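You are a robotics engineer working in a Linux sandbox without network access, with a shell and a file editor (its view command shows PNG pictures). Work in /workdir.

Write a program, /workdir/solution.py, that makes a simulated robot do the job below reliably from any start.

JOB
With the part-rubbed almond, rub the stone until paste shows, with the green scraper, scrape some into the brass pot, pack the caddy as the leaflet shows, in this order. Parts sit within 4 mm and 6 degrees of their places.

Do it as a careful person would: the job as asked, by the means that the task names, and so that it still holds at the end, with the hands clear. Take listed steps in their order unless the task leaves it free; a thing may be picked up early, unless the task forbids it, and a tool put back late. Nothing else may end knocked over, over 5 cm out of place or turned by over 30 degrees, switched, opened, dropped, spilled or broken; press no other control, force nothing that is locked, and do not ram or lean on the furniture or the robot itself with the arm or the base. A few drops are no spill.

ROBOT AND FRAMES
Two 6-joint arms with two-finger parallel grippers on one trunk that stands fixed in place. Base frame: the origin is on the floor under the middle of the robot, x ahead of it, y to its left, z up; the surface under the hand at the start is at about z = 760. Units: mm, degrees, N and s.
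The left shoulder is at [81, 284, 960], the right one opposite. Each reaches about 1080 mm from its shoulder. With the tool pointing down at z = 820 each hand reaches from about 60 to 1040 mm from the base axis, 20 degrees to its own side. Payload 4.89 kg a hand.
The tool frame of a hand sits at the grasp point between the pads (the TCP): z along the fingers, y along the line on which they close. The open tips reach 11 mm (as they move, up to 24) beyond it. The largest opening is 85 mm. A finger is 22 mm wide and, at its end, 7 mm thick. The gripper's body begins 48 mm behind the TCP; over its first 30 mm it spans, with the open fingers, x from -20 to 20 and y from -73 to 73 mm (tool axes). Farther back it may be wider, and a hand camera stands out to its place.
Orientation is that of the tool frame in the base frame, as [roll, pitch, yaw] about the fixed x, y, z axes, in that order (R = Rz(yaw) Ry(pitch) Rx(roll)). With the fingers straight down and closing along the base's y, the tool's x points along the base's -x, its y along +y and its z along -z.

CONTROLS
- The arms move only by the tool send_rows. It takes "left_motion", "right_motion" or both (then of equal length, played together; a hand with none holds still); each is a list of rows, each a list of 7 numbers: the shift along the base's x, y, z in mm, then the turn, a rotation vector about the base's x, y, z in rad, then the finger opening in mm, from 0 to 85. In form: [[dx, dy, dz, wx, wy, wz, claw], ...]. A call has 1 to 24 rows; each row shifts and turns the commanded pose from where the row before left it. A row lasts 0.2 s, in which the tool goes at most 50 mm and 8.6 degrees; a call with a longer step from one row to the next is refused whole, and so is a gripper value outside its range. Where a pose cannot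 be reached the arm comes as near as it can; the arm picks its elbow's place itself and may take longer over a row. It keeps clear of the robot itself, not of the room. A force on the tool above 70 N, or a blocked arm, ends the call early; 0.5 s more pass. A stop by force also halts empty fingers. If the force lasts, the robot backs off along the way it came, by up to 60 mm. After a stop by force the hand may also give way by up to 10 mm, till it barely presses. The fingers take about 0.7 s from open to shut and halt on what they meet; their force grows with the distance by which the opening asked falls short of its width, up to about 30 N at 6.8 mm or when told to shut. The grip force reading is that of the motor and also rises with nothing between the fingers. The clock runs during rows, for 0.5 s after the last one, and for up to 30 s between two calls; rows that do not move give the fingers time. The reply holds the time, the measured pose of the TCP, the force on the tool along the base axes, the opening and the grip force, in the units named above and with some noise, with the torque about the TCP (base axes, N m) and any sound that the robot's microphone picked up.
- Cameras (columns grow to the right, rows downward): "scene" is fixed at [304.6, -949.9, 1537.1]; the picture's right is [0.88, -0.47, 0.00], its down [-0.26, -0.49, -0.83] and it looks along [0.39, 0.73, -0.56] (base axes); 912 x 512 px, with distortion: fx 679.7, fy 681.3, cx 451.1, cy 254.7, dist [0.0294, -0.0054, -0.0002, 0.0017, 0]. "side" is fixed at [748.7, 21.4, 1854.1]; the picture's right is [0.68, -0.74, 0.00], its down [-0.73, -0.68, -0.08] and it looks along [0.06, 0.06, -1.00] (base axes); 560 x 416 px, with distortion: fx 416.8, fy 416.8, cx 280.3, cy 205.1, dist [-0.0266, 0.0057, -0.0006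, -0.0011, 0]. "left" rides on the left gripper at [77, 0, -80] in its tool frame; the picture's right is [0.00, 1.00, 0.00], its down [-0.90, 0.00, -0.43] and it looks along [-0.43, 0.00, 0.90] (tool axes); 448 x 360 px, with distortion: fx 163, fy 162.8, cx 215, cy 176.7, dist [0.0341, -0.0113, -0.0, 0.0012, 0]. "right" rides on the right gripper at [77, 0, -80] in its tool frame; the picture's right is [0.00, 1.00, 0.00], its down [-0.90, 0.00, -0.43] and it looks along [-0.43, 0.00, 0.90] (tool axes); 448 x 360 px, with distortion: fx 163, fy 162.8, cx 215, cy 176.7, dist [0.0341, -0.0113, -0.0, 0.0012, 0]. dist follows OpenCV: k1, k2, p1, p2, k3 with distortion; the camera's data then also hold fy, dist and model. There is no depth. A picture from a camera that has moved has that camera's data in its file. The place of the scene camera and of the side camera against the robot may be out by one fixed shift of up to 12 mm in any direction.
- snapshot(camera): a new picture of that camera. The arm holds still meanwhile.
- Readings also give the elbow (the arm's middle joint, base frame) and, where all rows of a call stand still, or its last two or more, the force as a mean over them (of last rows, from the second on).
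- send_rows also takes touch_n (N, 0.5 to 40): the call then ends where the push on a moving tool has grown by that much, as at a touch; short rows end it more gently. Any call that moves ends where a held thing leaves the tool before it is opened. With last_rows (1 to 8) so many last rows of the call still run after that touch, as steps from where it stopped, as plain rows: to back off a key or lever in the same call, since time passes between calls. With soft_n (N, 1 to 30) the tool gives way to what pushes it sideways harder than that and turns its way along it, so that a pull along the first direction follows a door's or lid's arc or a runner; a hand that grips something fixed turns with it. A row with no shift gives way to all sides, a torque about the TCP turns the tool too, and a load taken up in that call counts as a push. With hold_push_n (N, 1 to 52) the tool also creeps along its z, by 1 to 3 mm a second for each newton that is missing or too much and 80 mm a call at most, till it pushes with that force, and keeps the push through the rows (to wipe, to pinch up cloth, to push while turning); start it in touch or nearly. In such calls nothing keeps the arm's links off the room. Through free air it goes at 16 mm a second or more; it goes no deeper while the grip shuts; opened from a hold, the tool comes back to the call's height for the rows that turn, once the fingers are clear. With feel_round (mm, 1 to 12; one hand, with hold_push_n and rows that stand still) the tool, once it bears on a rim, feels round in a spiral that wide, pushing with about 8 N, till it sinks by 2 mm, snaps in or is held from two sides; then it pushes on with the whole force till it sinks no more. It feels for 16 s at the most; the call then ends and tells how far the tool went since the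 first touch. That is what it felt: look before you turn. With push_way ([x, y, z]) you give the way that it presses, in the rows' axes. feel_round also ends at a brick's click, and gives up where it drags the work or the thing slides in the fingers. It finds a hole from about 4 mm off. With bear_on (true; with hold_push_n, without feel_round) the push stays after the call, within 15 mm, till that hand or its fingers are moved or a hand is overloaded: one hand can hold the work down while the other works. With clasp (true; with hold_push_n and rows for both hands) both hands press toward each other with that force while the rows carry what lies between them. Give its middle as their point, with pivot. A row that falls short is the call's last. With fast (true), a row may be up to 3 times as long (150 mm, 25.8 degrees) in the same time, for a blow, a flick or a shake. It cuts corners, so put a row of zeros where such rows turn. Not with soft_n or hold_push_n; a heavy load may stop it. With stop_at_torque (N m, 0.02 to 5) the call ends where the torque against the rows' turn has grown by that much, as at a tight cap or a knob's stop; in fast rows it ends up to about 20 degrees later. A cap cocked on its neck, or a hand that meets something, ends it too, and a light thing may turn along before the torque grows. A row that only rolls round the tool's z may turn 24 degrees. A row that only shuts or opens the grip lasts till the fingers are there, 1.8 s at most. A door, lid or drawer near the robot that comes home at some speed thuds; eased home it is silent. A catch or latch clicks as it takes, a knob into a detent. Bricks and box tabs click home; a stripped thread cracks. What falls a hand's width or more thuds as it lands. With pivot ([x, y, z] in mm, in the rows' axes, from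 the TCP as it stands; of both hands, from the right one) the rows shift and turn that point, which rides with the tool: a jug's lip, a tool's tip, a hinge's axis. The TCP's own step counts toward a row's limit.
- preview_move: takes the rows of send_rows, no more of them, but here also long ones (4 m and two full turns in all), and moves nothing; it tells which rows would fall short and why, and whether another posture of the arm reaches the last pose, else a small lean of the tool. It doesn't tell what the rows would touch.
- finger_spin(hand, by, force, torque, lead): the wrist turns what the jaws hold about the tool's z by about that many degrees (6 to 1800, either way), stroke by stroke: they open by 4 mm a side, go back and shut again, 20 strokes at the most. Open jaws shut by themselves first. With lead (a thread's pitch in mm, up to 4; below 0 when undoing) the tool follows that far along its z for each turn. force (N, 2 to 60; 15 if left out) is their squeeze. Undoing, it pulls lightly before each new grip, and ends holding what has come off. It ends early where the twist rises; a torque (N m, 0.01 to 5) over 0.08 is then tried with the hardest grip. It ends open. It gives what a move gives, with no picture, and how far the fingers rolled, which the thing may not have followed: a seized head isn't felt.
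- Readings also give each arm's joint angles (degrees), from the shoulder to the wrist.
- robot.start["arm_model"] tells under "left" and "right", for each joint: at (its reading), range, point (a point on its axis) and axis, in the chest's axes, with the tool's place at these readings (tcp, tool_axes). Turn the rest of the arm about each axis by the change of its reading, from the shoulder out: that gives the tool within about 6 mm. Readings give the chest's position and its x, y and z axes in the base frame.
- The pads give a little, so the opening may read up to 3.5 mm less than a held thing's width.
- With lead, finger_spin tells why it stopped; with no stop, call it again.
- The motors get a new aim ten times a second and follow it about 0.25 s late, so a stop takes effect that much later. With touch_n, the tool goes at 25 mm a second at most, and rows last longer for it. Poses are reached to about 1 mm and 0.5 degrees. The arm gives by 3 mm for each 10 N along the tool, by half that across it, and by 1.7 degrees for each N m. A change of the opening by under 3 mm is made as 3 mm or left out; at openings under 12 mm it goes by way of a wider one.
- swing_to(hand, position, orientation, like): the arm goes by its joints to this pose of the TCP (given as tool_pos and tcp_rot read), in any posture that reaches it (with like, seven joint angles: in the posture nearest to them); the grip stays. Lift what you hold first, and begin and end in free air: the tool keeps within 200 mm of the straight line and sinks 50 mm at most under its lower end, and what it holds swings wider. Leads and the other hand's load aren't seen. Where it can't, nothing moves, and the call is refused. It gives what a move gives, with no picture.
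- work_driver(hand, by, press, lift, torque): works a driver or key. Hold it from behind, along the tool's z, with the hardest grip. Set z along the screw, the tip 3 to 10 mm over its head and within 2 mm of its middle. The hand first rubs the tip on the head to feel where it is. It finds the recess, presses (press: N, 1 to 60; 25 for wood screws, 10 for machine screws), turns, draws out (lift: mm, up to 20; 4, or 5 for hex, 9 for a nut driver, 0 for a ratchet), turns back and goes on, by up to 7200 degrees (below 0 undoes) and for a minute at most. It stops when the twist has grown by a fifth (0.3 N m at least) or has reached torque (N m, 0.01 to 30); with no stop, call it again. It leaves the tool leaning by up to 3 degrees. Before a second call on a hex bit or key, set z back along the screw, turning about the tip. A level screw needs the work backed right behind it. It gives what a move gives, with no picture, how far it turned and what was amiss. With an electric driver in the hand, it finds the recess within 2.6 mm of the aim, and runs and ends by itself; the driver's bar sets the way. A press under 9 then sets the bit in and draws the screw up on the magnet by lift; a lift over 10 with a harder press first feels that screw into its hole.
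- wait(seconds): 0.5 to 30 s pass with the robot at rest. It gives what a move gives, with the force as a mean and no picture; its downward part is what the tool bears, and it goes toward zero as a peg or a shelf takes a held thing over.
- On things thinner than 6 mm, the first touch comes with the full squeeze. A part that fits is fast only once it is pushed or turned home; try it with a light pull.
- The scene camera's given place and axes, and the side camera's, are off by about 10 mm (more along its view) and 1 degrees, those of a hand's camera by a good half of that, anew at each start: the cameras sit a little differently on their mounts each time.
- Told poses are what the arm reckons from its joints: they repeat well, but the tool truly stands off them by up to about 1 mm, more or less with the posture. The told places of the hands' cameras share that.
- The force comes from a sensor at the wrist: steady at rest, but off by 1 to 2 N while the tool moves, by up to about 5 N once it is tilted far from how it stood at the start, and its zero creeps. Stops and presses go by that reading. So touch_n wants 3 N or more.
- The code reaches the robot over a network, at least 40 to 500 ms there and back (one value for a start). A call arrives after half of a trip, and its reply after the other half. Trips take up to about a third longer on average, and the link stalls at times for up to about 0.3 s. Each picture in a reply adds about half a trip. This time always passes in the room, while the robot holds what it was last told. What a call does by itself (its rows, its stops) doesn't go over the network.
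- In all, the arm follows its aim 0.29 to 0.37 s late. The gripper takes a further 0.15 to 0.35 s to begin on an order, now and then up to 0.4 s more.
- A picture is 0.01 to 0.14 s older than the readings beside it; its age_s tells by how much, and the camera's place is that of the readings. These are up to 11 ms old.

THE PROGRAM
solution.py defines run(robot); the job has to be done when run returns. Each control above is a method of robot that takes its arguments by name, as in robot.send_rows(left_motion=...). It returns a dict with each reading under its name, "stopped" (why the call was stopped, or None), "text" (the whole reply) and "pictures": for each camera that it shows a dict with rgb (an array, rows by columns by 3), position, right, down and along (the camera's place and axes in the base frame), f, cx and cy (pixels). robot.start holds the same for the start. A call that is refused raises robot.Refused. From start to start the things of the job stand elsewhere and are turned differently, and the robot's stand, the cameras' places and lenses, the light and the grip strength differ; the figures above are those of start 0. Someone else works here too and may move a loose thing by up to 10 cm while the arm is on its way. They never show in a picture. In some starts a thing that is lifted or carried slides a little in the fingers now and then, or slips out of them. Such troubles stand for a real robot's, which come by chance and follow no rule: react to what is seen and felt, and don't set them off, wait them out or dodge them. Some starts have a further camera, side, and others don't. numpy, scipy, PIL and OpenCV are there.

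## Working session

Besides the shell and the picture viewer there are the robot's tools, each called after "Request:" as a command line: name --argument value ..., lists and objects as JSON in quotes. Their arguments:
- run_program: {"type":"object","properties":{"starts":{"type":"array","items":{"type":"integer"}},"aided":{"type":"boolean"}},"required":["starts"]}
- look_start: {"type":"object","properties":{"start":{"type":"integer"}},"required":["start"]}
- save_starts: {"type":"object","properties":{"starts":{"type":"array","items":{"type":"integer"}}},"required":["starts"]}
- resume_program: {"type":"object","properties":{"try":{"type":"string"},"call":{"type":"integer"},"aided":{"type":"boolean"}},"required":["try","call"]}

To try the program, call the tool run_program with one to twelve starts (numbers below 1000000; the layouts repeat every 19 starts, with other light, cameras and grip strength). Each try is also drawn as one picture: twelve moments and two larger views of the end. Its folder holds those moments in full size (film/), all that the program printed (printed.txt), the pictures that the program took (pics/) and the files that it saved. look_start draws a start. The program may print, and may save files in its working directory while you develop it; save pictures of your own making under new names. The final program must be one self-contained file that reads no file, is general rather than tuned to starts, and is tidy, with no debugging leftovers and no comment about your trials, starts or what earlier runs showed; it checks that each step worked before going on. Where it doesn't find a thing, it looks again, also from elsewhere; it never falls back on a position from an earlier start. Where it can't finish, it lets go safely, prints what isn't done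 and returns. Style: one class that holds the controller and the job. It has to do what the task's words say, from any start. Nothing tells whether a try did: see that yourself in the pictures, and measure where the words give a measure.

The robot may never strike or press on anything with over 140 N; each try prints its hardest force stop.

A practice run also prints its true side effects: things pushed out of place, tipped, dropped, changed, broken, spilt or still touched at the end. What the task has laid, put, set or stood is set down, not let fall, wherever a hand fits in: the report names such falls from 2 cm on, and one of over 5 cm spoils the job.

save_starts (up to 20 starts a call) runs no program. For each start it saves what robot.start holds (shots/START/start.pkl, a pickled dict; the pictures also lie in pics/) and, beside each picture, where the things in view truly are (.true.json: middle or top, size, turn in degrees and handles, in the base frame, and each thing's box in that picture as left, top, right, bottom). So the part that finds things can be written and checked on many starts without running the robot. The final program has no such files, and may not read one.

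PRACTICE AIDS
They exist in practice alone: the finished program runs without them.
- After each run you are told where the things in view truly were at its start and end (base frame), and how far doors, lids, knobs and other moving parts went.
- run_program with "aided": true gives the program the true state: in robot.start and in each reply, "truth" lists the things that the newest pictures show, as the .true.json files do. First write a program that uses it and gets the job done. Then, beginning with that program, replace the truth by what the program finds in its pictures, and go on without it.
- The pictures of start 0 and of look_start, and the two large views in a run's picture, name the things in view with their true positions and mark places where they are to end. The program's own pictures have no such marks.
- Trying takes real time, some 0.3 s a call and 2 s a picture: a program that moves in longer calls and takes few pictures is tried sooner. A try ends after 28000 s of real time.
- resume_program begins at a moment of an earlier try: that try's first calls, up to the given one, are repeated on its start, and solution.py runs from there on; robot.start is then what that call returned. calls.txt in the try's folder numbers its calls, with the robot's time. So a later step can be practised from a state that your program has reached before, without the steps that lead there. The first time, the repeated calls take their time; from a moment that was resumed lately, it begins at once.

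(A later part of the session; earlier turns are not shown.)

Request:
run_program --starts '[3008,4000,4001,4002,4003,4005,4009,4012,4013,4014,4015,4016]'

```text
start 3008: the program ran to its end; ended at 812 s after 365 calls; force stops 0; side effects: none; picture: runs/101_start3008/film.png
truly, at the start (base frame, mm): part-rubbed almond middle [886.0, -241.0, 779.0], turned 152.0 degrees; rubbing stone middle [887.0, -227.0, 769.0], turned -86.0 degrees; green scraper middle [631.0, -20.0, 767.0], turned -6.0 degrees; brass pot middle [791.0, -370.0, 773.0], turned -94.0 degrees; teak caddy middle [604.0, -221.0, 769.0], turned -60.0 degrees; face-pack spatula middle [614.0, -547.0, 764.0], turned 13.0 degrees; sandalwood stick middle [644.0, 42.0, 768.0], turned -158.0 degrees; turmeric root middle [692.0, 118.0, 767.0], turned -23.0 degrees; nutmeg middle [660.0, 177.0, 769.0], turned -11.0 degrees; pot lid middle [628.0, -462.0, 773.0], turned -88.0 degrees; almond middle [790.0, 132.0, 764.0], turned 26.0 degrees; almond middle [775.0, -14.0, 764.0], turned -54.0 degrees; almond middle [814.0, 48.0, 768.0], turned 101.0 degrees; wide steel bowl middle [829.0, 43.0, 776.0], turned -94.0 degrees; almond middle [833.0, 59.0, 768.0], turned 76.0 degrees; almond middle [829.0, 29.0, 768.0], turned -74.0 degrees
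truly, at the end (base frame, mm): part-rubbed almond middle [877.0, -262.0, 779.0], turned 155.0 degrees; rubbing stone middle [889.0, -227.0, 769.0], turned -86.0 degrees; green scraper middle [566.0, -152.0, 777.0], turned -60.0 degrees; brass pot middle [669.0, -308.0, 783.0], turned -101.0 degrees; teak caddy middle [604.0, -221.0, 769.0], turned -60.0 degrees; face-pack spatula middle [602.0, -135.0, 774.0], turned -59.0 degrees; sandalwood stick middle [524.0, -157.0, 778.0], turned 120.0 degrees; turmeric root middle [574.0, -244.0, 777.0], turned -59.0 degrees; nutmeg middle [648.0, -240.0, 779.0], turned -60.0 degrees; pot lid middle [670.0, -308.0, 803.0], turned -88.0 degrees; right table drawer middle [623.0, -534.0, 645.0], slid to 0.0 (shut 0.0, open 300.0); small steel bowl middle [795.0, -486.0, 775.0], turned -94.0 degrees; teaspoon middle [796.0, -616.0, 767.0], turned -8.0 degrees; lid middle [836.0, -704.0, 800.0], turned -94.0 degrees; little glass jar middle [836.0, -704.0, 781.0], turned -94.0 degrees
truly, parts that move: right table drawer slides from 0 (shut) to 300 (open) mm: 0 at the start, 0 to 0 on the way, 0 at the end
Done.

start 4000: the program ran to its end; ended at 899 s after 369 calls; force stops 0; side effects: none; picture: runs/101_start4000/film.png
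truly, at the start (base frame, mm): part-rubbed almond middle [846.0, -130.0, 779.0], turned 137.0 degrees; rubbing stone middle [851.0, -116.0, 769.0], turned -101.0 degrees; green scraper middle [667.0, 83.0, 767.0], turned -9.0 degrees; brass pot middle [816.0, -266.0, 773.0], turned -95.0 degrees; teak caddy middle [616.0, -126.0, 769.0], turned -111.0 degrees; face-pack spatula middle [676.0, -447.0, 764.0], turned 173.0 degrees; sandalwood stick middle [605.0, 152.0, 768.0], turned 31.0 degrees; turmeric root middle [657.0, 216.0, 767.0], turned -3.0 degrees; nutmeg middle [669.0, 285.0, 769.0], turned 5.0 degrees; pot lid middle [664.0, -343.0, 773.0], turned -95.0 degrees; small steel bowl middle [815.0, -369.0, 775.0], turned -90.0 degrees; almond middle [768.0, 247.0, 764.0], turned 30.0 degrees; almond middle [763.0, 100.0, 764.0], turned -50.0 degrees; almond middle [798.0, 165.0, 768.0], turned 105.0 degrees; teaspoon middle [826.0, -499.0, 767.0], turned -4.0 degrees; wide steel bowl middle [814.0, 161.0, 776.0], turned -90.0 degrees
truly, at the end (base frame, mm): part-rubbed almond middle [833.0, -148.0, 779.0], turned 139.0 degrees; rubbing stone middle [853.0, -116.0, 769.0], turned -101.0 degrees; green scraper middle [647.0, -52.0, 777.0], turned -111.0 degrees; brass pot middle [589.0, -232.0, 783.0], turned -95.0 degrees; teak caddy middle [616.0, -126.0, 769.0], turned -111.0 degrees; face-pack spatula middle [681.0, -71.0, 774.0], turned -111.0 degrees; sandalwood stick middle [616.0, -24.0, 778.0], turned -111.0 degrees; turmeric root middle [580.0, -116.0, 777.0], turned -111.0 degrees; nutmeg middle [627.0, -174.0, 779.0], turned -112.0 degrees; pot lid middle [589.0, -232.0, 803.0], turned -95.0 degrees; right table drawer middle [648.0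, -429.0, 645.0], slid to 0.0 (shut 0.0, open 300.0); hand mirror middle [807.0, 486.0, 766.0], turned -82.0 degrees; lid middle [871.0, -583.0, 800.0], turned -90.0 degrees
truly, parts that move: right table drawer slides from 0 (shut) to 300 (open) mm: 0 at the start, 0 to 0 on the way, 0 at the end
Done.

start 4001: the program ran to its end; ended at 1018 s after 385 calls; force stops 0; side effects: none; picture: runs/101_start4001/film.png
truly, at the start (base frame, mm): part-rubbed almond middle [850.0, 43.0, 779.0], turned -173.0 degrees; rubbing stone middle [843.0, 56.0, 769.0], turned -51.0 degrees; green scraper middle [520.0, 149.0, 767.0], turned -153.0 degrees; brass pot middle [737.0, -158.0, 773.0], turned -104.0 degrees; teak caddy middle [603.0, -62.0, 769.0], turned -88.0 degrees; face-pack spatula middle [651.0, -345.0, 764.0], turned 8.0 degrees; sandalwood stick middle [559.0, 254.0, 768.0], turned -163.0 degrees; turmeric root middle [599.0, 316.0, 767.0], turned -17.0 degrees; nutmeg middle [592.0, 366.0, 769.0], turned -10.0 degrees; pot lid middle [688.0, -267.0, 773.0], turned -71.0 degrees; small steel bowl middle [806.0, -256.0, 775.0], turned -83.0 degrees; almond middle [689.0, 350.0, 764.0], turned 37.0 degrees; almond middle [728.0, 272.0, 768.0], turned 112.0 degrees; almond middle [745.0, 286.0, 768.0], turned 87.0 degrees; wide steel bowl middle [744.0, 270.0, 776.0], turned -83.0 degrees; almond middle [746.0, 256.0, 768.0], turned -63.0 degrees
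truly, at the end (base frame, mm): part-rubbed almond middle [856.0, 20.0, 779.0], turned -169.0 degrees; rubbing stone middle [846.0, 55.0, 769.0], turned -51.0 degrees; green scraper middle [603.0, 17.0, 777.0], turned -88.0 degrees; brass pot middle [619.0, -169.0, 783.0], turned -105.0 degrees; teak caddy middle [603.0, -62.0, 769.0], turned -88.0 degrees; face-pack spatula middle [642.0, 14.0, 774.0], turned -88.0 degrees; sandalwood stick middle [563.0, 32.0, 778.0], turned 92.0 degrees; turmeric root middle [566.0, -68.0, 777.0], turned -87.0 degrees; nutmeg middle [634.0, -101.0, 779.0], turned -89.0 degrees; pot lid middle [619.0, -169.0, 803.0], turned -70.0 degrees; hand mirror middle [701.0, 592.0, 766.0], turned -75.0 degrees; almond middle [689.0, 350.0, 764.0], turned 37.0 degrees
truly, parts that move: right table drawer slides from 0 (shut) to 300 (open) mm: 0 at the start, 0 to 0 on the way, 0 at the end; left table drawer slides from 0 (shut) to 300 (open) mm: 0 at the start, 0 to 0 on the way, 0 at the end
Done.

start 4002: the program ran to its end; ended at 769 s after 368 calls; force stops 0; side effects: none; picture: runs/101_start4002/film.png
truly, at the start (base frame, mm): part-rubbed almond middle [806.0, -218.0, 779.0], turned 145.0 degrees; rubbing stone middle [809.0, -204.0, 769.0], turned -93.0 degrees; green scraper middle [518.0, 16.0, 767.0], turned 95.0 degrees; brass pot middle [716.0, -367.0, 773.0], turned -85.0 degrees; teak caddy middle [561.0, -224.0, 769.0], turned -99.0 degrees; face-pack spatula middle [527.0, -519.0, 764.0], turned 95.0 degrees; sandalwood stick middle [608.0, 44.0, 768.0], turned 6.0 degrees; turmeric root middle [605.0, 128.0, 767.0], turned -15.0 degrees; nutmeg middle [582.0, 177.0, 769.0],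 turned 13.0 degrees; pot lid middle [620.0, -447.0, 773.0], turned -91.0 degrees; almond middle [711.0, 151.0, 764.0], turned 28.0 degrees; almond middle [737.0, 67.0, 768.0], turned 103.0 degrees; wide steel bowl middle [753.0, 63.0, 776.0], turned -92.0 degrees; almond middle [700.0, 4.0, 764.0], turned -52.0 degrees; almond middle [756.0, 79.0, 768.0], turned 78.0 degrees; almond middle [752.0, 49.0, 768.0], turned -72.0 degrees
truly, at the end (base frame, mm): part-rubbed almond middle [795.0, -238.0, 779.0], turned 148.0 degrees; rubbing stone middle [811.0, -204.0, 769.0], turned -92.0 degrees; green scraper middle [576.0, -147.0, 777.0], turned -98.0 degrees; brass pot middle [556.0, -334.0, 783.0], turned -84.0 degrees; teak caddy middle [561.0, -224.0, 769.0], turned -99.0 degrees; face-pack spatula middle [614.0, -155.0, 774.0], turned -98.0 degrees; sandalwood stick middle [539.0, -124.0, 778.0], turned -98.0 degrees; turmeric root middle [524.0, -224.0, 777.0], turned -98.0 degrees; nutmeg middle [584.0, -268.0, 779.0], turned -100.0 degrees; pot lid middle [556.0, -333.0, 803.0], turned -91.0 degrees; small steel bowl middle [735.0, -466.0, 775.0], turned -92.0 degrees; right table drawer middle [566.0, -521.0, 645.0], slid to 0.0 (shut 0.0, open 300.0); teaspoon middle [741.0, -597.0, 767.0], turned -6.0 degrees; lid middle [784.0, -683.0, 800.0], turned -92.0 degrees; little glass jar middle [784.0, -683.0, 781.0], turned -92.0 degrees; sponge middle [738.0, -842.0, 776.0]
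truly, parts that move: right table drawer slides from 0 (shut) to 300 (open) mm: 0 at the start, 0 to 0 on the way, 0 at the end; left table drawer slides from 0 (shut) to 300 (open) mm: 0 at the start, 0 to 0 on the way, 0 at the end
Done.

start 4003: the program ran to its end; ended at 816 s after 361 calls; force stops 0; side effects: none; picture: runs/101_start4003/film.png
truly, at the start (base frame, mm): part-rubbed almond middle [886.0, -120.0, 779.0], turned 136.0 degrees; rubbing stone middle [892.0, -106.0, 769.0], turned -102.0 degrees; green scraper middle [664.0, 46.0, 767.0], turned 155.0 degrees; brass pot middle [835.0, -297.0, 773.0], turned -98.0 degrees; teak caddy middle [643.0, -166.0, 769.0], turned -113.0 degrees; face-pack spatula middle [704.0, -491.0, 764.0], turned 0.0 degrees; sandalwood stick middle [676.0, 114.0, 768.0], turned 177.0 degrees; turmeric root middle [706.0, 183.0, 767.0], turned 5.0 degrees; nutmeg middle [699.0, 224.0, 769.0], turned -16.0 degrees; pot lid middle [699.0, -404.0, 773.0], turned -99.0 degrees; small steel bowl middle [837.0, -414.0, 775.0], turned -90.0 degrees; almond middle [790.0, 202.0, 764.0], turned 30.0 degrees; almond middle [785.0, 55.0, 764.0], turned -50.0 degrees; almond middle [820.0, 120.0, 768.0], turned 105.0 degrees; wide steel bowl middle [835.0, 116.0, 776.0], turned -90.0 degrees; almond middle [835.0, 102.0, 768.0], turned -70.0 degrees
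truly, at the end (base frame, mm): part-rubbed almond middle [873.0, -137.0, 779.0], turned 140.0 degrees; rubbing stone middle [893.0, -106.0, 769.0], turned -102.0 degrees; green scraper middle [676.0, -95.0, 777.0], turned -113.0 degrees; brass pot middle [612.0, -271.0, 783.0], turned -99.0 degrees; teak caddy middle [643.0, -166.0, 769.0], turned -113.0 degrees; face-pack spatula middle [710.0, -114.0, 774.0], turned -113.0 degrees; sandalwood stick middle [647.0, -64.0, 778.0], turned 67.0 degrees; turmeric root middle [608.0, -156.0, 777.0], turned -112.0 degrees; nutmeg middle [653.0, -215.0, 779.0], turned -114.0 degrees; pot lid middle [612.0, -272.0, 803.0], turned -99.0 degrees; right table drawer middle [669.0, -474.0, 645.0], slid to 0.0 (shut 0.0, open 300.0)
truly, parts that move: right table drawer slides from 0 (shut) to 300 (open) mm: 0 at the start, 0 to 0 on the way, 0 at the end
Done.

start 4005: the program ran to its end; ended at 758 s after 347 calls; force stops 0; side effects: none; picture: runs/101_start4005/film.png
truly, at the start (base frame, mm): part-rubbed almond middle [853.0, -51.0, 779.0], turned 141.0 degrees; rubbing stone middle [857.0, -37.0, 769.0], turned -97.0 degrees; green scraper middle [602.0, 102.0, 767.0], turned -179.0 degrees; brass pot middle [791.0, -256.0, 773.0], turned -93.0 degrees; teak caddy middle [673.0, -91.0, 769.0], turned -92.0 degrees; face-pack spatula middle [603.0, -411.0, 764.0], turned -61.0 degrees; sandalwood stick middle [693.0, 171.0, 768.0], turned 13.0 degrees; turmeric root middle [692.0, 232.0, 767.0], turned -21.0 degrees; nutmeg middle [677.0, 284.0, 769.0], turned -14.0 degrees; pot lid middle [631.0, -293.0, 773.0], turned -86.0 degrees; small steel bowl middle [803.0, -340.0, 775.0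], turned -93.0 degrees; almond middle [787.0, 278.0, 764.0], turned 27.0 degrees; almond middle [812.0, 194.0, 768.0], turned 102.0 degrees; almond middle [774.0, 131.0, 764.0], turned -53.0 degrees; wide steel bowl middle [827.0, 189.0, 776.0], turned -93.0 degrees; almond middle [831.0, 205.0, 768.0], turned 77.0 degrees
truly, at the end (base frame, mm): part-rubbed almond middle [843.0, -70.0, 779.0], turned 145.0 degrees; rubbing stone middle [860.0, -37.0, 769.0], turned -97.0 degrees; green scraper middle [680.0, -13.0, 777.0], turned -93.0 degrees; brass pot middle [680.0, -199.0, 783.0], turned -93.0 degrees; teak caddy middle [673.0, -91.0, 769.0], turned -92.0 degrees; face-pack spatula middle [718.0, -19.0, 774.0], turned -92.0 degrees; sandalwood stick middle [641.0, 6.0, 778.0], turned -93.0 degrees; turmeric root middle [637.0, -95.0, 777.0], turned -93.0 degrees; nutmeg middle [699.0, -132.0, 779.0], turned -93.0 degrees; pot lid middle [680.0, -200.0, 803.0], turned -86.0 degrees; sponge middle [801.0, -715.0, 776.0]; lid middle [848.0, -557.0, 800.0], turned -93.0 degrees; right table drawer middle [633.0, -392.0, 645.0], slid to 0.0 (shut 0.0, open 300.0); little glass jar middle [848.0, -557.0, 781.0], turned -93.0 degrees; teaspoon middle [807.0, -470.0, 767.0], turned -7.0 degrees
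truly, parts that move: right table drawer slides from 0 (shut) to 300 (open) mm: 0 at the start, 0 to 0 on the way, 0 at the end
Done.

start 4009: the program ran to its end; ended at 860 s after 385 calls; force stops 0; side effects: none; picture: runs/101_start4009/film.png
truly, at the start (base frame, mm): part-rubbed almond middle [961.0, 70.0, 779.0], turned 171.0 degrees; rubbing stone middle [958.0, 85.0, 769.0], turned -67.0 degrees; green scraper middle [708.0, 241.0, 767.0], turned 0.0 degrees; brass pot middle [893.0, -111.0, 773.0], turned -72.0 degrees; teak caddy middle [707.0, 11.0, 769.0], turned -106.0 degrees; face-pack spatula middle [695.0, -299.0, 764.0], turned 83.0 degrees; sandalwood stick middle [670.0, 304.0, 768.0], turned 15.0 degrees; turmeric root middle [709.0, 370.0, 767.0], turned 26.0 degrees; nutmeg middle [697.0, 415.0, 769.0], turned -7.0 degrees; pot lid middle [798.0, -243.0, 773.0], turned -61.0 degrees; almond middle [832.0, 394.0, 764.0], turned 33.0 degrees; almond middle [865.0, 313.0, 768.0], turned 108.0 degrees; almond middle [883.0, 326.0, 768.0], turned 83.0 degrees; wide steel bowl middle [881.0, 310.0, 776.0], turned -87.0 degrees; almond middle [833.0, 247.0, 764.0], turned -47.0 degrees; almond middle [881.0, 296.0, 768.0], turned -67.0 degrees
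truly, at the end (base frame, mm): part-rubbed almond middle [965.0, 111.0, 779.0], turned 175.0 degrees; rubbing stone middle [958.0, 86.0, 769.0], turned -75.0 degrees; green scraper middle [730.0, 86.0, 777.0], turned -105.0 degrees; brass pot middle [690.0, -97.0, 783.0], turned -72.0 degrees; teak caddy middle [707.0, 11.0, 769.0], turned -106.0 degrees; face-pack spatula middle [766.0, 71.0, 774.0], turned -105.0 degrees; sandalwood stick middle [697.0, 113.0, 778.0], turned -105.0 degrees; turmeric root middle [670.0, 18.0, 777.0], turned -104.0 degrees; nutmeg middle [723.0, -36.0, 779.0], turned -106.0 degrees; pot lid middle [689.0, -97.0, 803.0], turned -61.0 degrees
Done.

start 4012: the program ran to its end; ended at 920 s after 458 calls; force stops 0; side effects: none; picture: runs/101_start4012/film.png
truly, at the start (base frame, mm): part-rubbed almond middle [887.0, -77.0, 779.0], turned 121.0 degrees; rubbing stone middle [896.0, -65.0, 769.0], turned -117.0 degrees; green scraper middle [672.0, 77.0, 767.0], turned 172.0 degrees; brass pot middle [805.0, -251.0, 773.0], turned -83.0 degrees; teak caddy middle [659.0, -120.0, 769.0], turned -106.0 degrees; face-pack spatula middle [574.0, -424.0, 764.0], turned -93.0 degrees; sandalwood stick middle [688.0, 166.0, 768.0], turned 15.0 degrees; turmeric root middle [704.0, 234.0, 767.0], turned -3.0 degrees; nutmeg middle [685.0, 288.0, 769.0], turned 12.0 degrees; pot lid middle [695.0, -333.0, 773.0], turned -84.0 degrees; small steel bowl middle [808.0, -370.0, 775.0], turned -95.0 degrees; almond middle [815.0, 248.0, 764.0], turned 25.0 degrees; almond middle [838.0, 163.0, 768.0], turned 100.0 degrees; almond middle [798.0, 101.0, 764.0], turned -55.0 degrees; wide steel bowl middle [853.0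, 158.0, 776.0], turned -95.0 degrees; almond middle [857.0, 174.0, 768.0], turned 75.0 degrees
truly, at the end (base frame, mm): part-rubbed almond middle [868.0, -86.0, 779.0], turned 133.0 degrees; rubbing stone middle [895.0, -64.0, 769.0], turned -121.0 degrees; green scraper middle [684.0, -45.0, 777.0], turned -107.0 degrees; brass pot middle [640.0, -228.0, 783.0], turned -81.0 degrees; teak caddy middle [659.0, -120.0, 769.0], turned -106.0 degrees; face-pack spatula middle [720.0, -61.0, 774.0], turned -106.0 degrees; sandalwood stick middle [651.0, -18.0, 778.0], turned -107.0 degrees; turmeric root middle [623.0, -114.0, 777.0], turned -106.0 degrees; nutmeg middle [675.0, -166.0, 779.0], turned -109.0 degrees; pot lid middle [640.0, -228.0, 803.0], turned -84.0 degrees; sponge middle [792.0, -745.0, 776.0]; lid middle [845.0, -589.0, 800.0], turned -95.0 degrees; right table drawer middle [636.0, -416.0, 645.0], slid to 0.0 (shut 0.0, open 300.0); little glass jar middle [845.0, -589.0, 781.0], turned -95.0 degrees; teaspoon middle [808.0, -500.0, 767.0], turned -9.0 degrees
truly, parts that move: right table drawer slides from 0 (shut) to 300 (open) mm: 0 at the start, 0 to 0 on the way, 0 at the end
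Trying to rub the stone: the stone creeps away under the fingertips
Done.

start 4013: the program ran to its end; ended at 956 s after 373 calls; force stops 0; side effects: none; picture: runs/101_start4013/film.png
truly, at the start (base frame, mm): part-rubbed almond middle [884.0, -7.0, 779.0], turned 166.0 degrees; rubbing stone middle [882.0, 8.0, 769.0], turned -72.0 degrees; green scraper middle [600.0, 193.0, 767.0], turned -10.0 degrees; brass pot middle [818.0, -152.0, 773.0], turned -70.0 degrees; teak caddy middle [613.0, -37.0, 769.0], turned -70.0 degrees; face-pack spatula middle [710.0, -356.0, 764.0], turned 107.0 degrees; sandalwood stick middle [592.0, 259.0, 768.0], turned 7.0 degrees; turmeric root middle [630.0, 319.0, 767.0], turned 33.0 degrees; nutmeg middle [639.0, 373.0, 769.0], turned 23.0 degrees; pot lid middle [661.0, -251.0, 773.0], turned -91.0 degrees; small steel bowl middle [832.0, -262.0, 775.0], turned -86.0 degrees; almond middle [745.0, 349.0, 764.0], turned 34.0 degrees; almond middle [749.0, 202.0, 764.0], turned -46.0 degrees; teaspoon middle [851.0, -391.0, 767.0], turned 0.0 degrees; almond middle [780.0, 269.0, 768.0], turned 109.0 degrees; wide steel bowl middle [795.0, 266.0, 776.0], turned -86.0 degrees
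truly, at the end (base frame, mm): part-rubbed almond middle [879.0, -27.0, 779.0], turned 169.0 degrees; rubbing stone middle [881.0, 8.0, 769.0], turned -71.0 degrees; green scraper middle [589.0, 37.0, 777.0], turned -71.0 degrees; brass pot middle [660.0, -134.0, 783.0], turned -71.0 degrees; teak caddy middle [613.0, -37.0, 769.0], turned -70.0 degrees; face-pack spatula middle [626.0, 48.0, 774.0], turned -70.0 degrees; sandalwood stick middle [547.0, 41.0, 778.0], turned -71.0 degrees; turmeric root middle [579.0, -52.0, 777.0], turned -71.0 degrees; nutmeg middle [652.0, -65.0, 779.0], turned -71.0 degrees; pot lid middle [660.0, -133.0, 803.0], turned -92.0 degrees; hand mirror middle [768.0, 590.0, 766.0], turned -78.0 degrees; almond middle [745.0, 349.0, 764.0], turned 34.0 degrees
Done.

start 4014: the program ran to its end; ended at 1164 s after 559 calls; force stops 0; side effects: none; picture: runs/101_start4014/film.png
truly, at the start (base frame, mm): part-rubbed almond middle [900.0, -175.0, 779.0], turned 122.0 degrees; rubbing stone middle [908.0, -164.0, 769.0], turned -116.0 degrees; green scraper middle [720.0, 11.0, 767.0], turned 1.0 degrees; brass pot middle [804.0, -362.0, 773.0], turned -68.0 degrees; teak caddy middle [628.0, -182.0, 769.0], turned 105.0 degrees; face-pack spatula middle [598.0, -519.0, 764.0], turned 154.0 degrees; sandalwood stick middle [699.0, 73.0, 768.0], turned -21.0 degrees; turmeric root middle [741.0, 134.0, 767.0], turned 7.0 degrees; nutmeg middle [696.0, 188.0, 769.0], turned -30.0 degrees; pot lid middle [688.0, -416.0, 773.0], turned -111.0 degrees; small steel bowl middle [817.0, -457.0, 775.0], turned -96.0 degrees; right table drawer middle [644.0, -500.0, 645.0], slid to 0.0 (shut 0.0, open 300.0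); almond middle [833.0, 160.0, 764.0], turned 24.0 degrees; almond middle [813.0, 14.0, 764.0], turned -56.0 degrees
truly, at the end (base frame, mm): part-rubbed almond middle [883.0, -193.0, 779.0], turned 126.0 degrees; rubbing stone middle [909.0, -167.0, 769.0], turned -117.0 degrees; green scraper middle [722.0, 12.0, 767.0], turned 2.0 degrees; brass pot middle [587.0, -80.0, 783.0], turned -68.0 degrees; teak caddy middle [628.0, -181.0, 769.0], turned 105.0 degrees; face-pack spatula middle [598.0, -519.0, 764.0], turned 154.0 degrees; sandalwood stick middle [699.0, 73.0, 768.0], turned -21.0 degrees; turmeric root middle [741.0, 134.0, 767.0], turned 7.0 degrees; nutmeg middle [696.0, 188.0, 769.0], turned -30.0 degrees; pot lid middle [587.0, -80.0, 803.0], turned -111.0 degrees; right table drawer middle [644.0, -500.0, 645.0], slid to 0.0 (shut 0.0, open 300.0); teaspoon middle [814.0, -588.0, 767.0], turned -10.0 degrees; small steel bowl middle [817.0, -457.0, 775.0], turned -96.0 degrees; lid middle [851.0, -677.0, 800.0], turned -96.0 degrees; little glass jar middle [851.0, -677.0, 781.0], turned -96.0 degrees
truly, parts that move: right table drawer slides from 0 (shut) to 300 (open) mm: 0 at the start, 0 to 0 on the way, 0 at the end; kitchen scale tare button slides from 0 (shut) to 2 (open) mm: -0 at the start, -0 to -0 on the way, -0 at the end; left table drawer slides from 0 (shut) to 300 (open) mm: 0 at the start, 0 to 0 on the way, 0 at the end
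Trying to pack the lid: the lid does not sit in its place
Trying to pack the lid: the lid is not to be seen
Trying to pack the lid: the lid is not to be seen
Trying to pack the lid: the lid is not to be seen
Trying to pack the lid: the lid is not to be seen
Trying to pack the lid: the lid is not to be seen
Trying to pack the lid: the lid is not to be seen
Trying to pack the lid: the lid is not to be seen
Trying to pack the lid: the lid is not to be seen
Trying to pack the lid: the lid is not to be seen
Not done: pack the lid, pack the nutmeg, pack the turmeric, pack the sandalwood, pack the scraper, pack the spatula

start 4015: the program ran to its end; ended at 750 s after 343 calls; force stops 0; side effects: none; picture: runs/101_start4015/film.png
truly, at the start (base frame, mm): part-rubbed almond middle [886.0, -241.0, 779.0], turned 152.0 degrees; rubbing stone middle [887.0, -227.0, 769.0], turned -86.0 degrees; green scraper middle [631.0, -20.0, 767.0], turned -6.0 degrees; brass pot middle [791.0, -370.0, 773.0], turned -94.0 degrees; teak caddy middle [604.0, -221.0, 769.0], turned -60.0 degrees; face-pack spatula middle [614.0, -547.0, 764.0], turned 13.0 degrees; sandalwood stick middle [644.0, 42.0, 768.0], turned -158.0 degrees; turmeric root middle [692.0, 118.0, 767.0], turned -23.0 degrees; nutmeg middle [660.0, 177.0, 769.0], turned -11.0 degrees; pot lid middle [628.0, -462.0, 773.0], turned -88.0 degrees; small steel bowl middle [795.0, -486.0, 775.0], turned -94.0 degrees; almond middle [790.0, 132.0, 764.0], turned 26.0 degrees; teaspoon middle [796.0, -616.0, 767.0], turned -8.0 degrees; almond middle [775.0, -14.0, 764.0], turned -54.0 degrees; almond middle [814.0, 48.0, 768.0], turned 101.0 degrees; wide steel bowl middle [829.0, 43.0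, 776.0], turned -94.0 degrees
truly, at the end (base frame, mm): part-rubbed almond middle [878.0, -261.0, 779.0], turned 157.0 degrees; rubbing stone middle [889.0, -227.0, 769.0], turned -86.0 degrees; green scraper middle [566.0, -151.0, 777.0], turned -59.0 degrees; brass pot middle [668.0, -308.0, 783.0], turned -94.0 degrees; teak caddy middle [604.0, -221.0, 769.0], turned -60.0 degrees; face-pack spatula middle [601.0, -134.0, 774.0], turned -59.0 degrees; sandalwood stick middle [523.0, -156.0, 778.0], turned 120.0 degrees; turmeric root middle [575.0, -244.0, 777.0], turned -60.0 degrees; nutmeg middle [648.0, -240.0, 779.0], turned -60.0 degrees; pot lid middle [669.0, -308.0, 803.0], turned -88.0 degrees; right table drawer middle [623.0, -534.0, 645.0], slid to 0.0 (shut 0.0, open 300.0); small steel bowl middle [795.0, -486.0, 775.0], turned -94.0 degrees; teaspoon middle [796.0, -616.0, 767.0], turned -8.0 degrees; lid middle [836.0, -704.0, 800.0], turned -94.0 degrees; little glass jar middle [836.0, -704.0, 781.0], turned -94.0 degrees
truly, parts that move: right table drawer slides from 0 (shut) to 300 (open) mm: 0 at the start, 0 to 0 on the way, 0 at the end
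Done.

start 4016: the program ran to its end; ended at 880 s after 341 calls; force stops 0; side effects: none; picture: runs/101_start4016/film.png
truly, at the start (base frame, mm): part-rubbed almond middle [909.0, -246.0, 779.0], turned 129.0 degrees; rubbing stone middle [916.0, -234.0, 769.0], turned -109.0 degrees; green scraper middle [667.0, 4.0, 767.0], turned -3.0 degrees; brass pot middle [844.0, -373.0, 773.0], turned -104.0 degrees; teak caddy middle [655.0, -200.0, 769.0], turned -127.0 degrees; face-pack spatula middle [645.0, -519.0, 764.0], turned -169.0 degrees; sandalwood stick middle [694.0, 57.0, 768.0], turned 150.0 degrees; turmeric root middle [708.0, 131.0, 767.0], turned 19.0 degrees; nutmeg middle [736.0, 189.0, 769.0], turned -18.0 degrees; pot lid middle [703.0, -422.0, 773.0], turned -95.0 degrees; small steel bowl middle [831.0, -475.0, 775.0], turned -96.0 degrees; almond middle [854.0, 142.0, 764.0], turned 24.0 degrees; almond middle [833.0, -4.0, 764.0], turned -56.0 degrees; teaspoon middle [827.0, -606.0, 767.0], turned -10.0 degrees; fluted steel plate middle [919.0, -227.0, 771.0], turned -109.0 degrees; right table drawer middle [658.0, -516.0, 645.0], slid to 0.0 (shut 0.0, open 300.0)
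truly, at the end (base frame, mm): part-rubbed almond middle [893.0, -265.0, 779.0], turned 132.0 degrees; rubbing stone middle [918.0, -237.0, 769.0], turned -111.0 degrees; green scraper middle [704.0, -139.0, 777.0], turned -127.0 degrees; brass pot middle [600.0, -295.0, 783.0], turned -103.0 degrees; teak caddy middle [655.0, -200.0, 769.0], turned -127.0 degrees; face-pack spatula middle [732.0, -165.0, 774.0], turned -127.0 degrees; sandalwood stick middle [683.0, -102.0, 778.0], turned 53.0 degrees; turmeric root middle [623.0, -182.0, 777.0], turned -127.0 degrees; nutmeg middle [653.0, -251.0, 779.0], turned -128.0 degrees; pot lid middle [600.0, -295.0, 803.0], turned -96.0 degrees; right table drawer middle [658.0, -516.0, 645.0], slid to 0.0 (shut 0.0, open 300.0); small steel bowl middle [831.0, -475.0, 775.0], turned -96.0 degrees; teaspoon middle [827.0, -606.0, 767.0], turned -10.0 degrees
truly, parts that move: right table drawer slides from 0 (shut) to 300 (open) mm: 0 at the start, 0 to 0 on the way, 0 at the end; left table drawer slides from 0 (shut) to 300 (open) mm: 0 at the start, 0 to 0 on the way, 0 at the end
Done.
```

```bash
cd /workdir; ls runs/101_start4014 runs/101_start4014/pics | head -120; cat runs/101_start4014/printed.txt; wc -l src/*.py
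```

```text
runs/101_start4014:
calls.txt
film
film.png
pics
printed.txt
solution.py

runs/101_start4014/pics:
000_left.json
000_left.png
000_right.json
000_right.png
000_scene.json
000_scene.png
000_side.json
000_side.png
004_right.json
004_right.png
008_left.json
008_left.png
010_left.json
010_left.png
013_left.json
013_left.png
015_left.json
015_left.png
019_right.json
019_right.png
022_right.json
022_right.png
024_right.json
024_right.png
027_right.json
027_right.png
030_right.json
030_right.png
038_right.json
038_right.png
061_right.json
061_right.png
086_right.json
086_right.png
121_right.json
121_right.png
151_right.json
151_right.png
158_right.json
158_right.png
160_right.json
160_right.png
162_right.json
162_right.png
164_right.json
164_right.png
169_right.json
169_right.png
175_right.json
175_right.png
196_right.json
196_right.png
199_right.json
199_right.png
207_right.json
207_right.png
209_right.json
209_right.png
217_right.json
217_right.png
219_right.json
219_right.png
227_right.json
227_right.png
237_right.json
237_right.png
241_right.json
241_right.png
246_right.json
246_right.png
248_right.json
248_right.png
256_right.json
256_right.png
259_right.json
259_right.png
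262_right.json
262_right.png
267_right.json
267_right.png
269_right.json
269_right.png
275_right.json
275_right.png
277_right.json
277_right.png
279_right.json
279_right.png
283_right.json
283_right.png
285_right.json
285_right.png
287_right.json
287_right.png
289_right.json
289_right.png
291_right.json
291_right.png
293_right.json
293_right.png
295_right.json
295_right.png
297_right.json
297_right.png
300_left.json
300_left.png
304_right.json
304_right.png
307_left.json
307_left.png
310_right.json
Trying to pack the lid: the lid does not sit in its place
Trying to pack the lid: the lid is not to be seen
Trying to pack the lid: the lid is not to be seen
Trying to pack the lid: the lid is not to be seen
Trying to pack the lid: the lid is not to be seen
Trying to pack the lid: the lid is not to be seen
Trying to pack the lid: the lid is not to be seen
Trying to pack the lid: the lid is not to be seen
Trying to pack the lid: the lid is not to be seen
Trying to pack the lid: the lid is not to be seen
Not done: pack the lid, pack the nutmeg, pack the turmeric, pack the sandalwood, pack the scraper, pack the spatula
  570 src/a_base.py
  141 src/b_plan.py
  734 src/c_job.py
   92 src/z_dbg.py
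    1 src/z_plan.py
 1538 total
```

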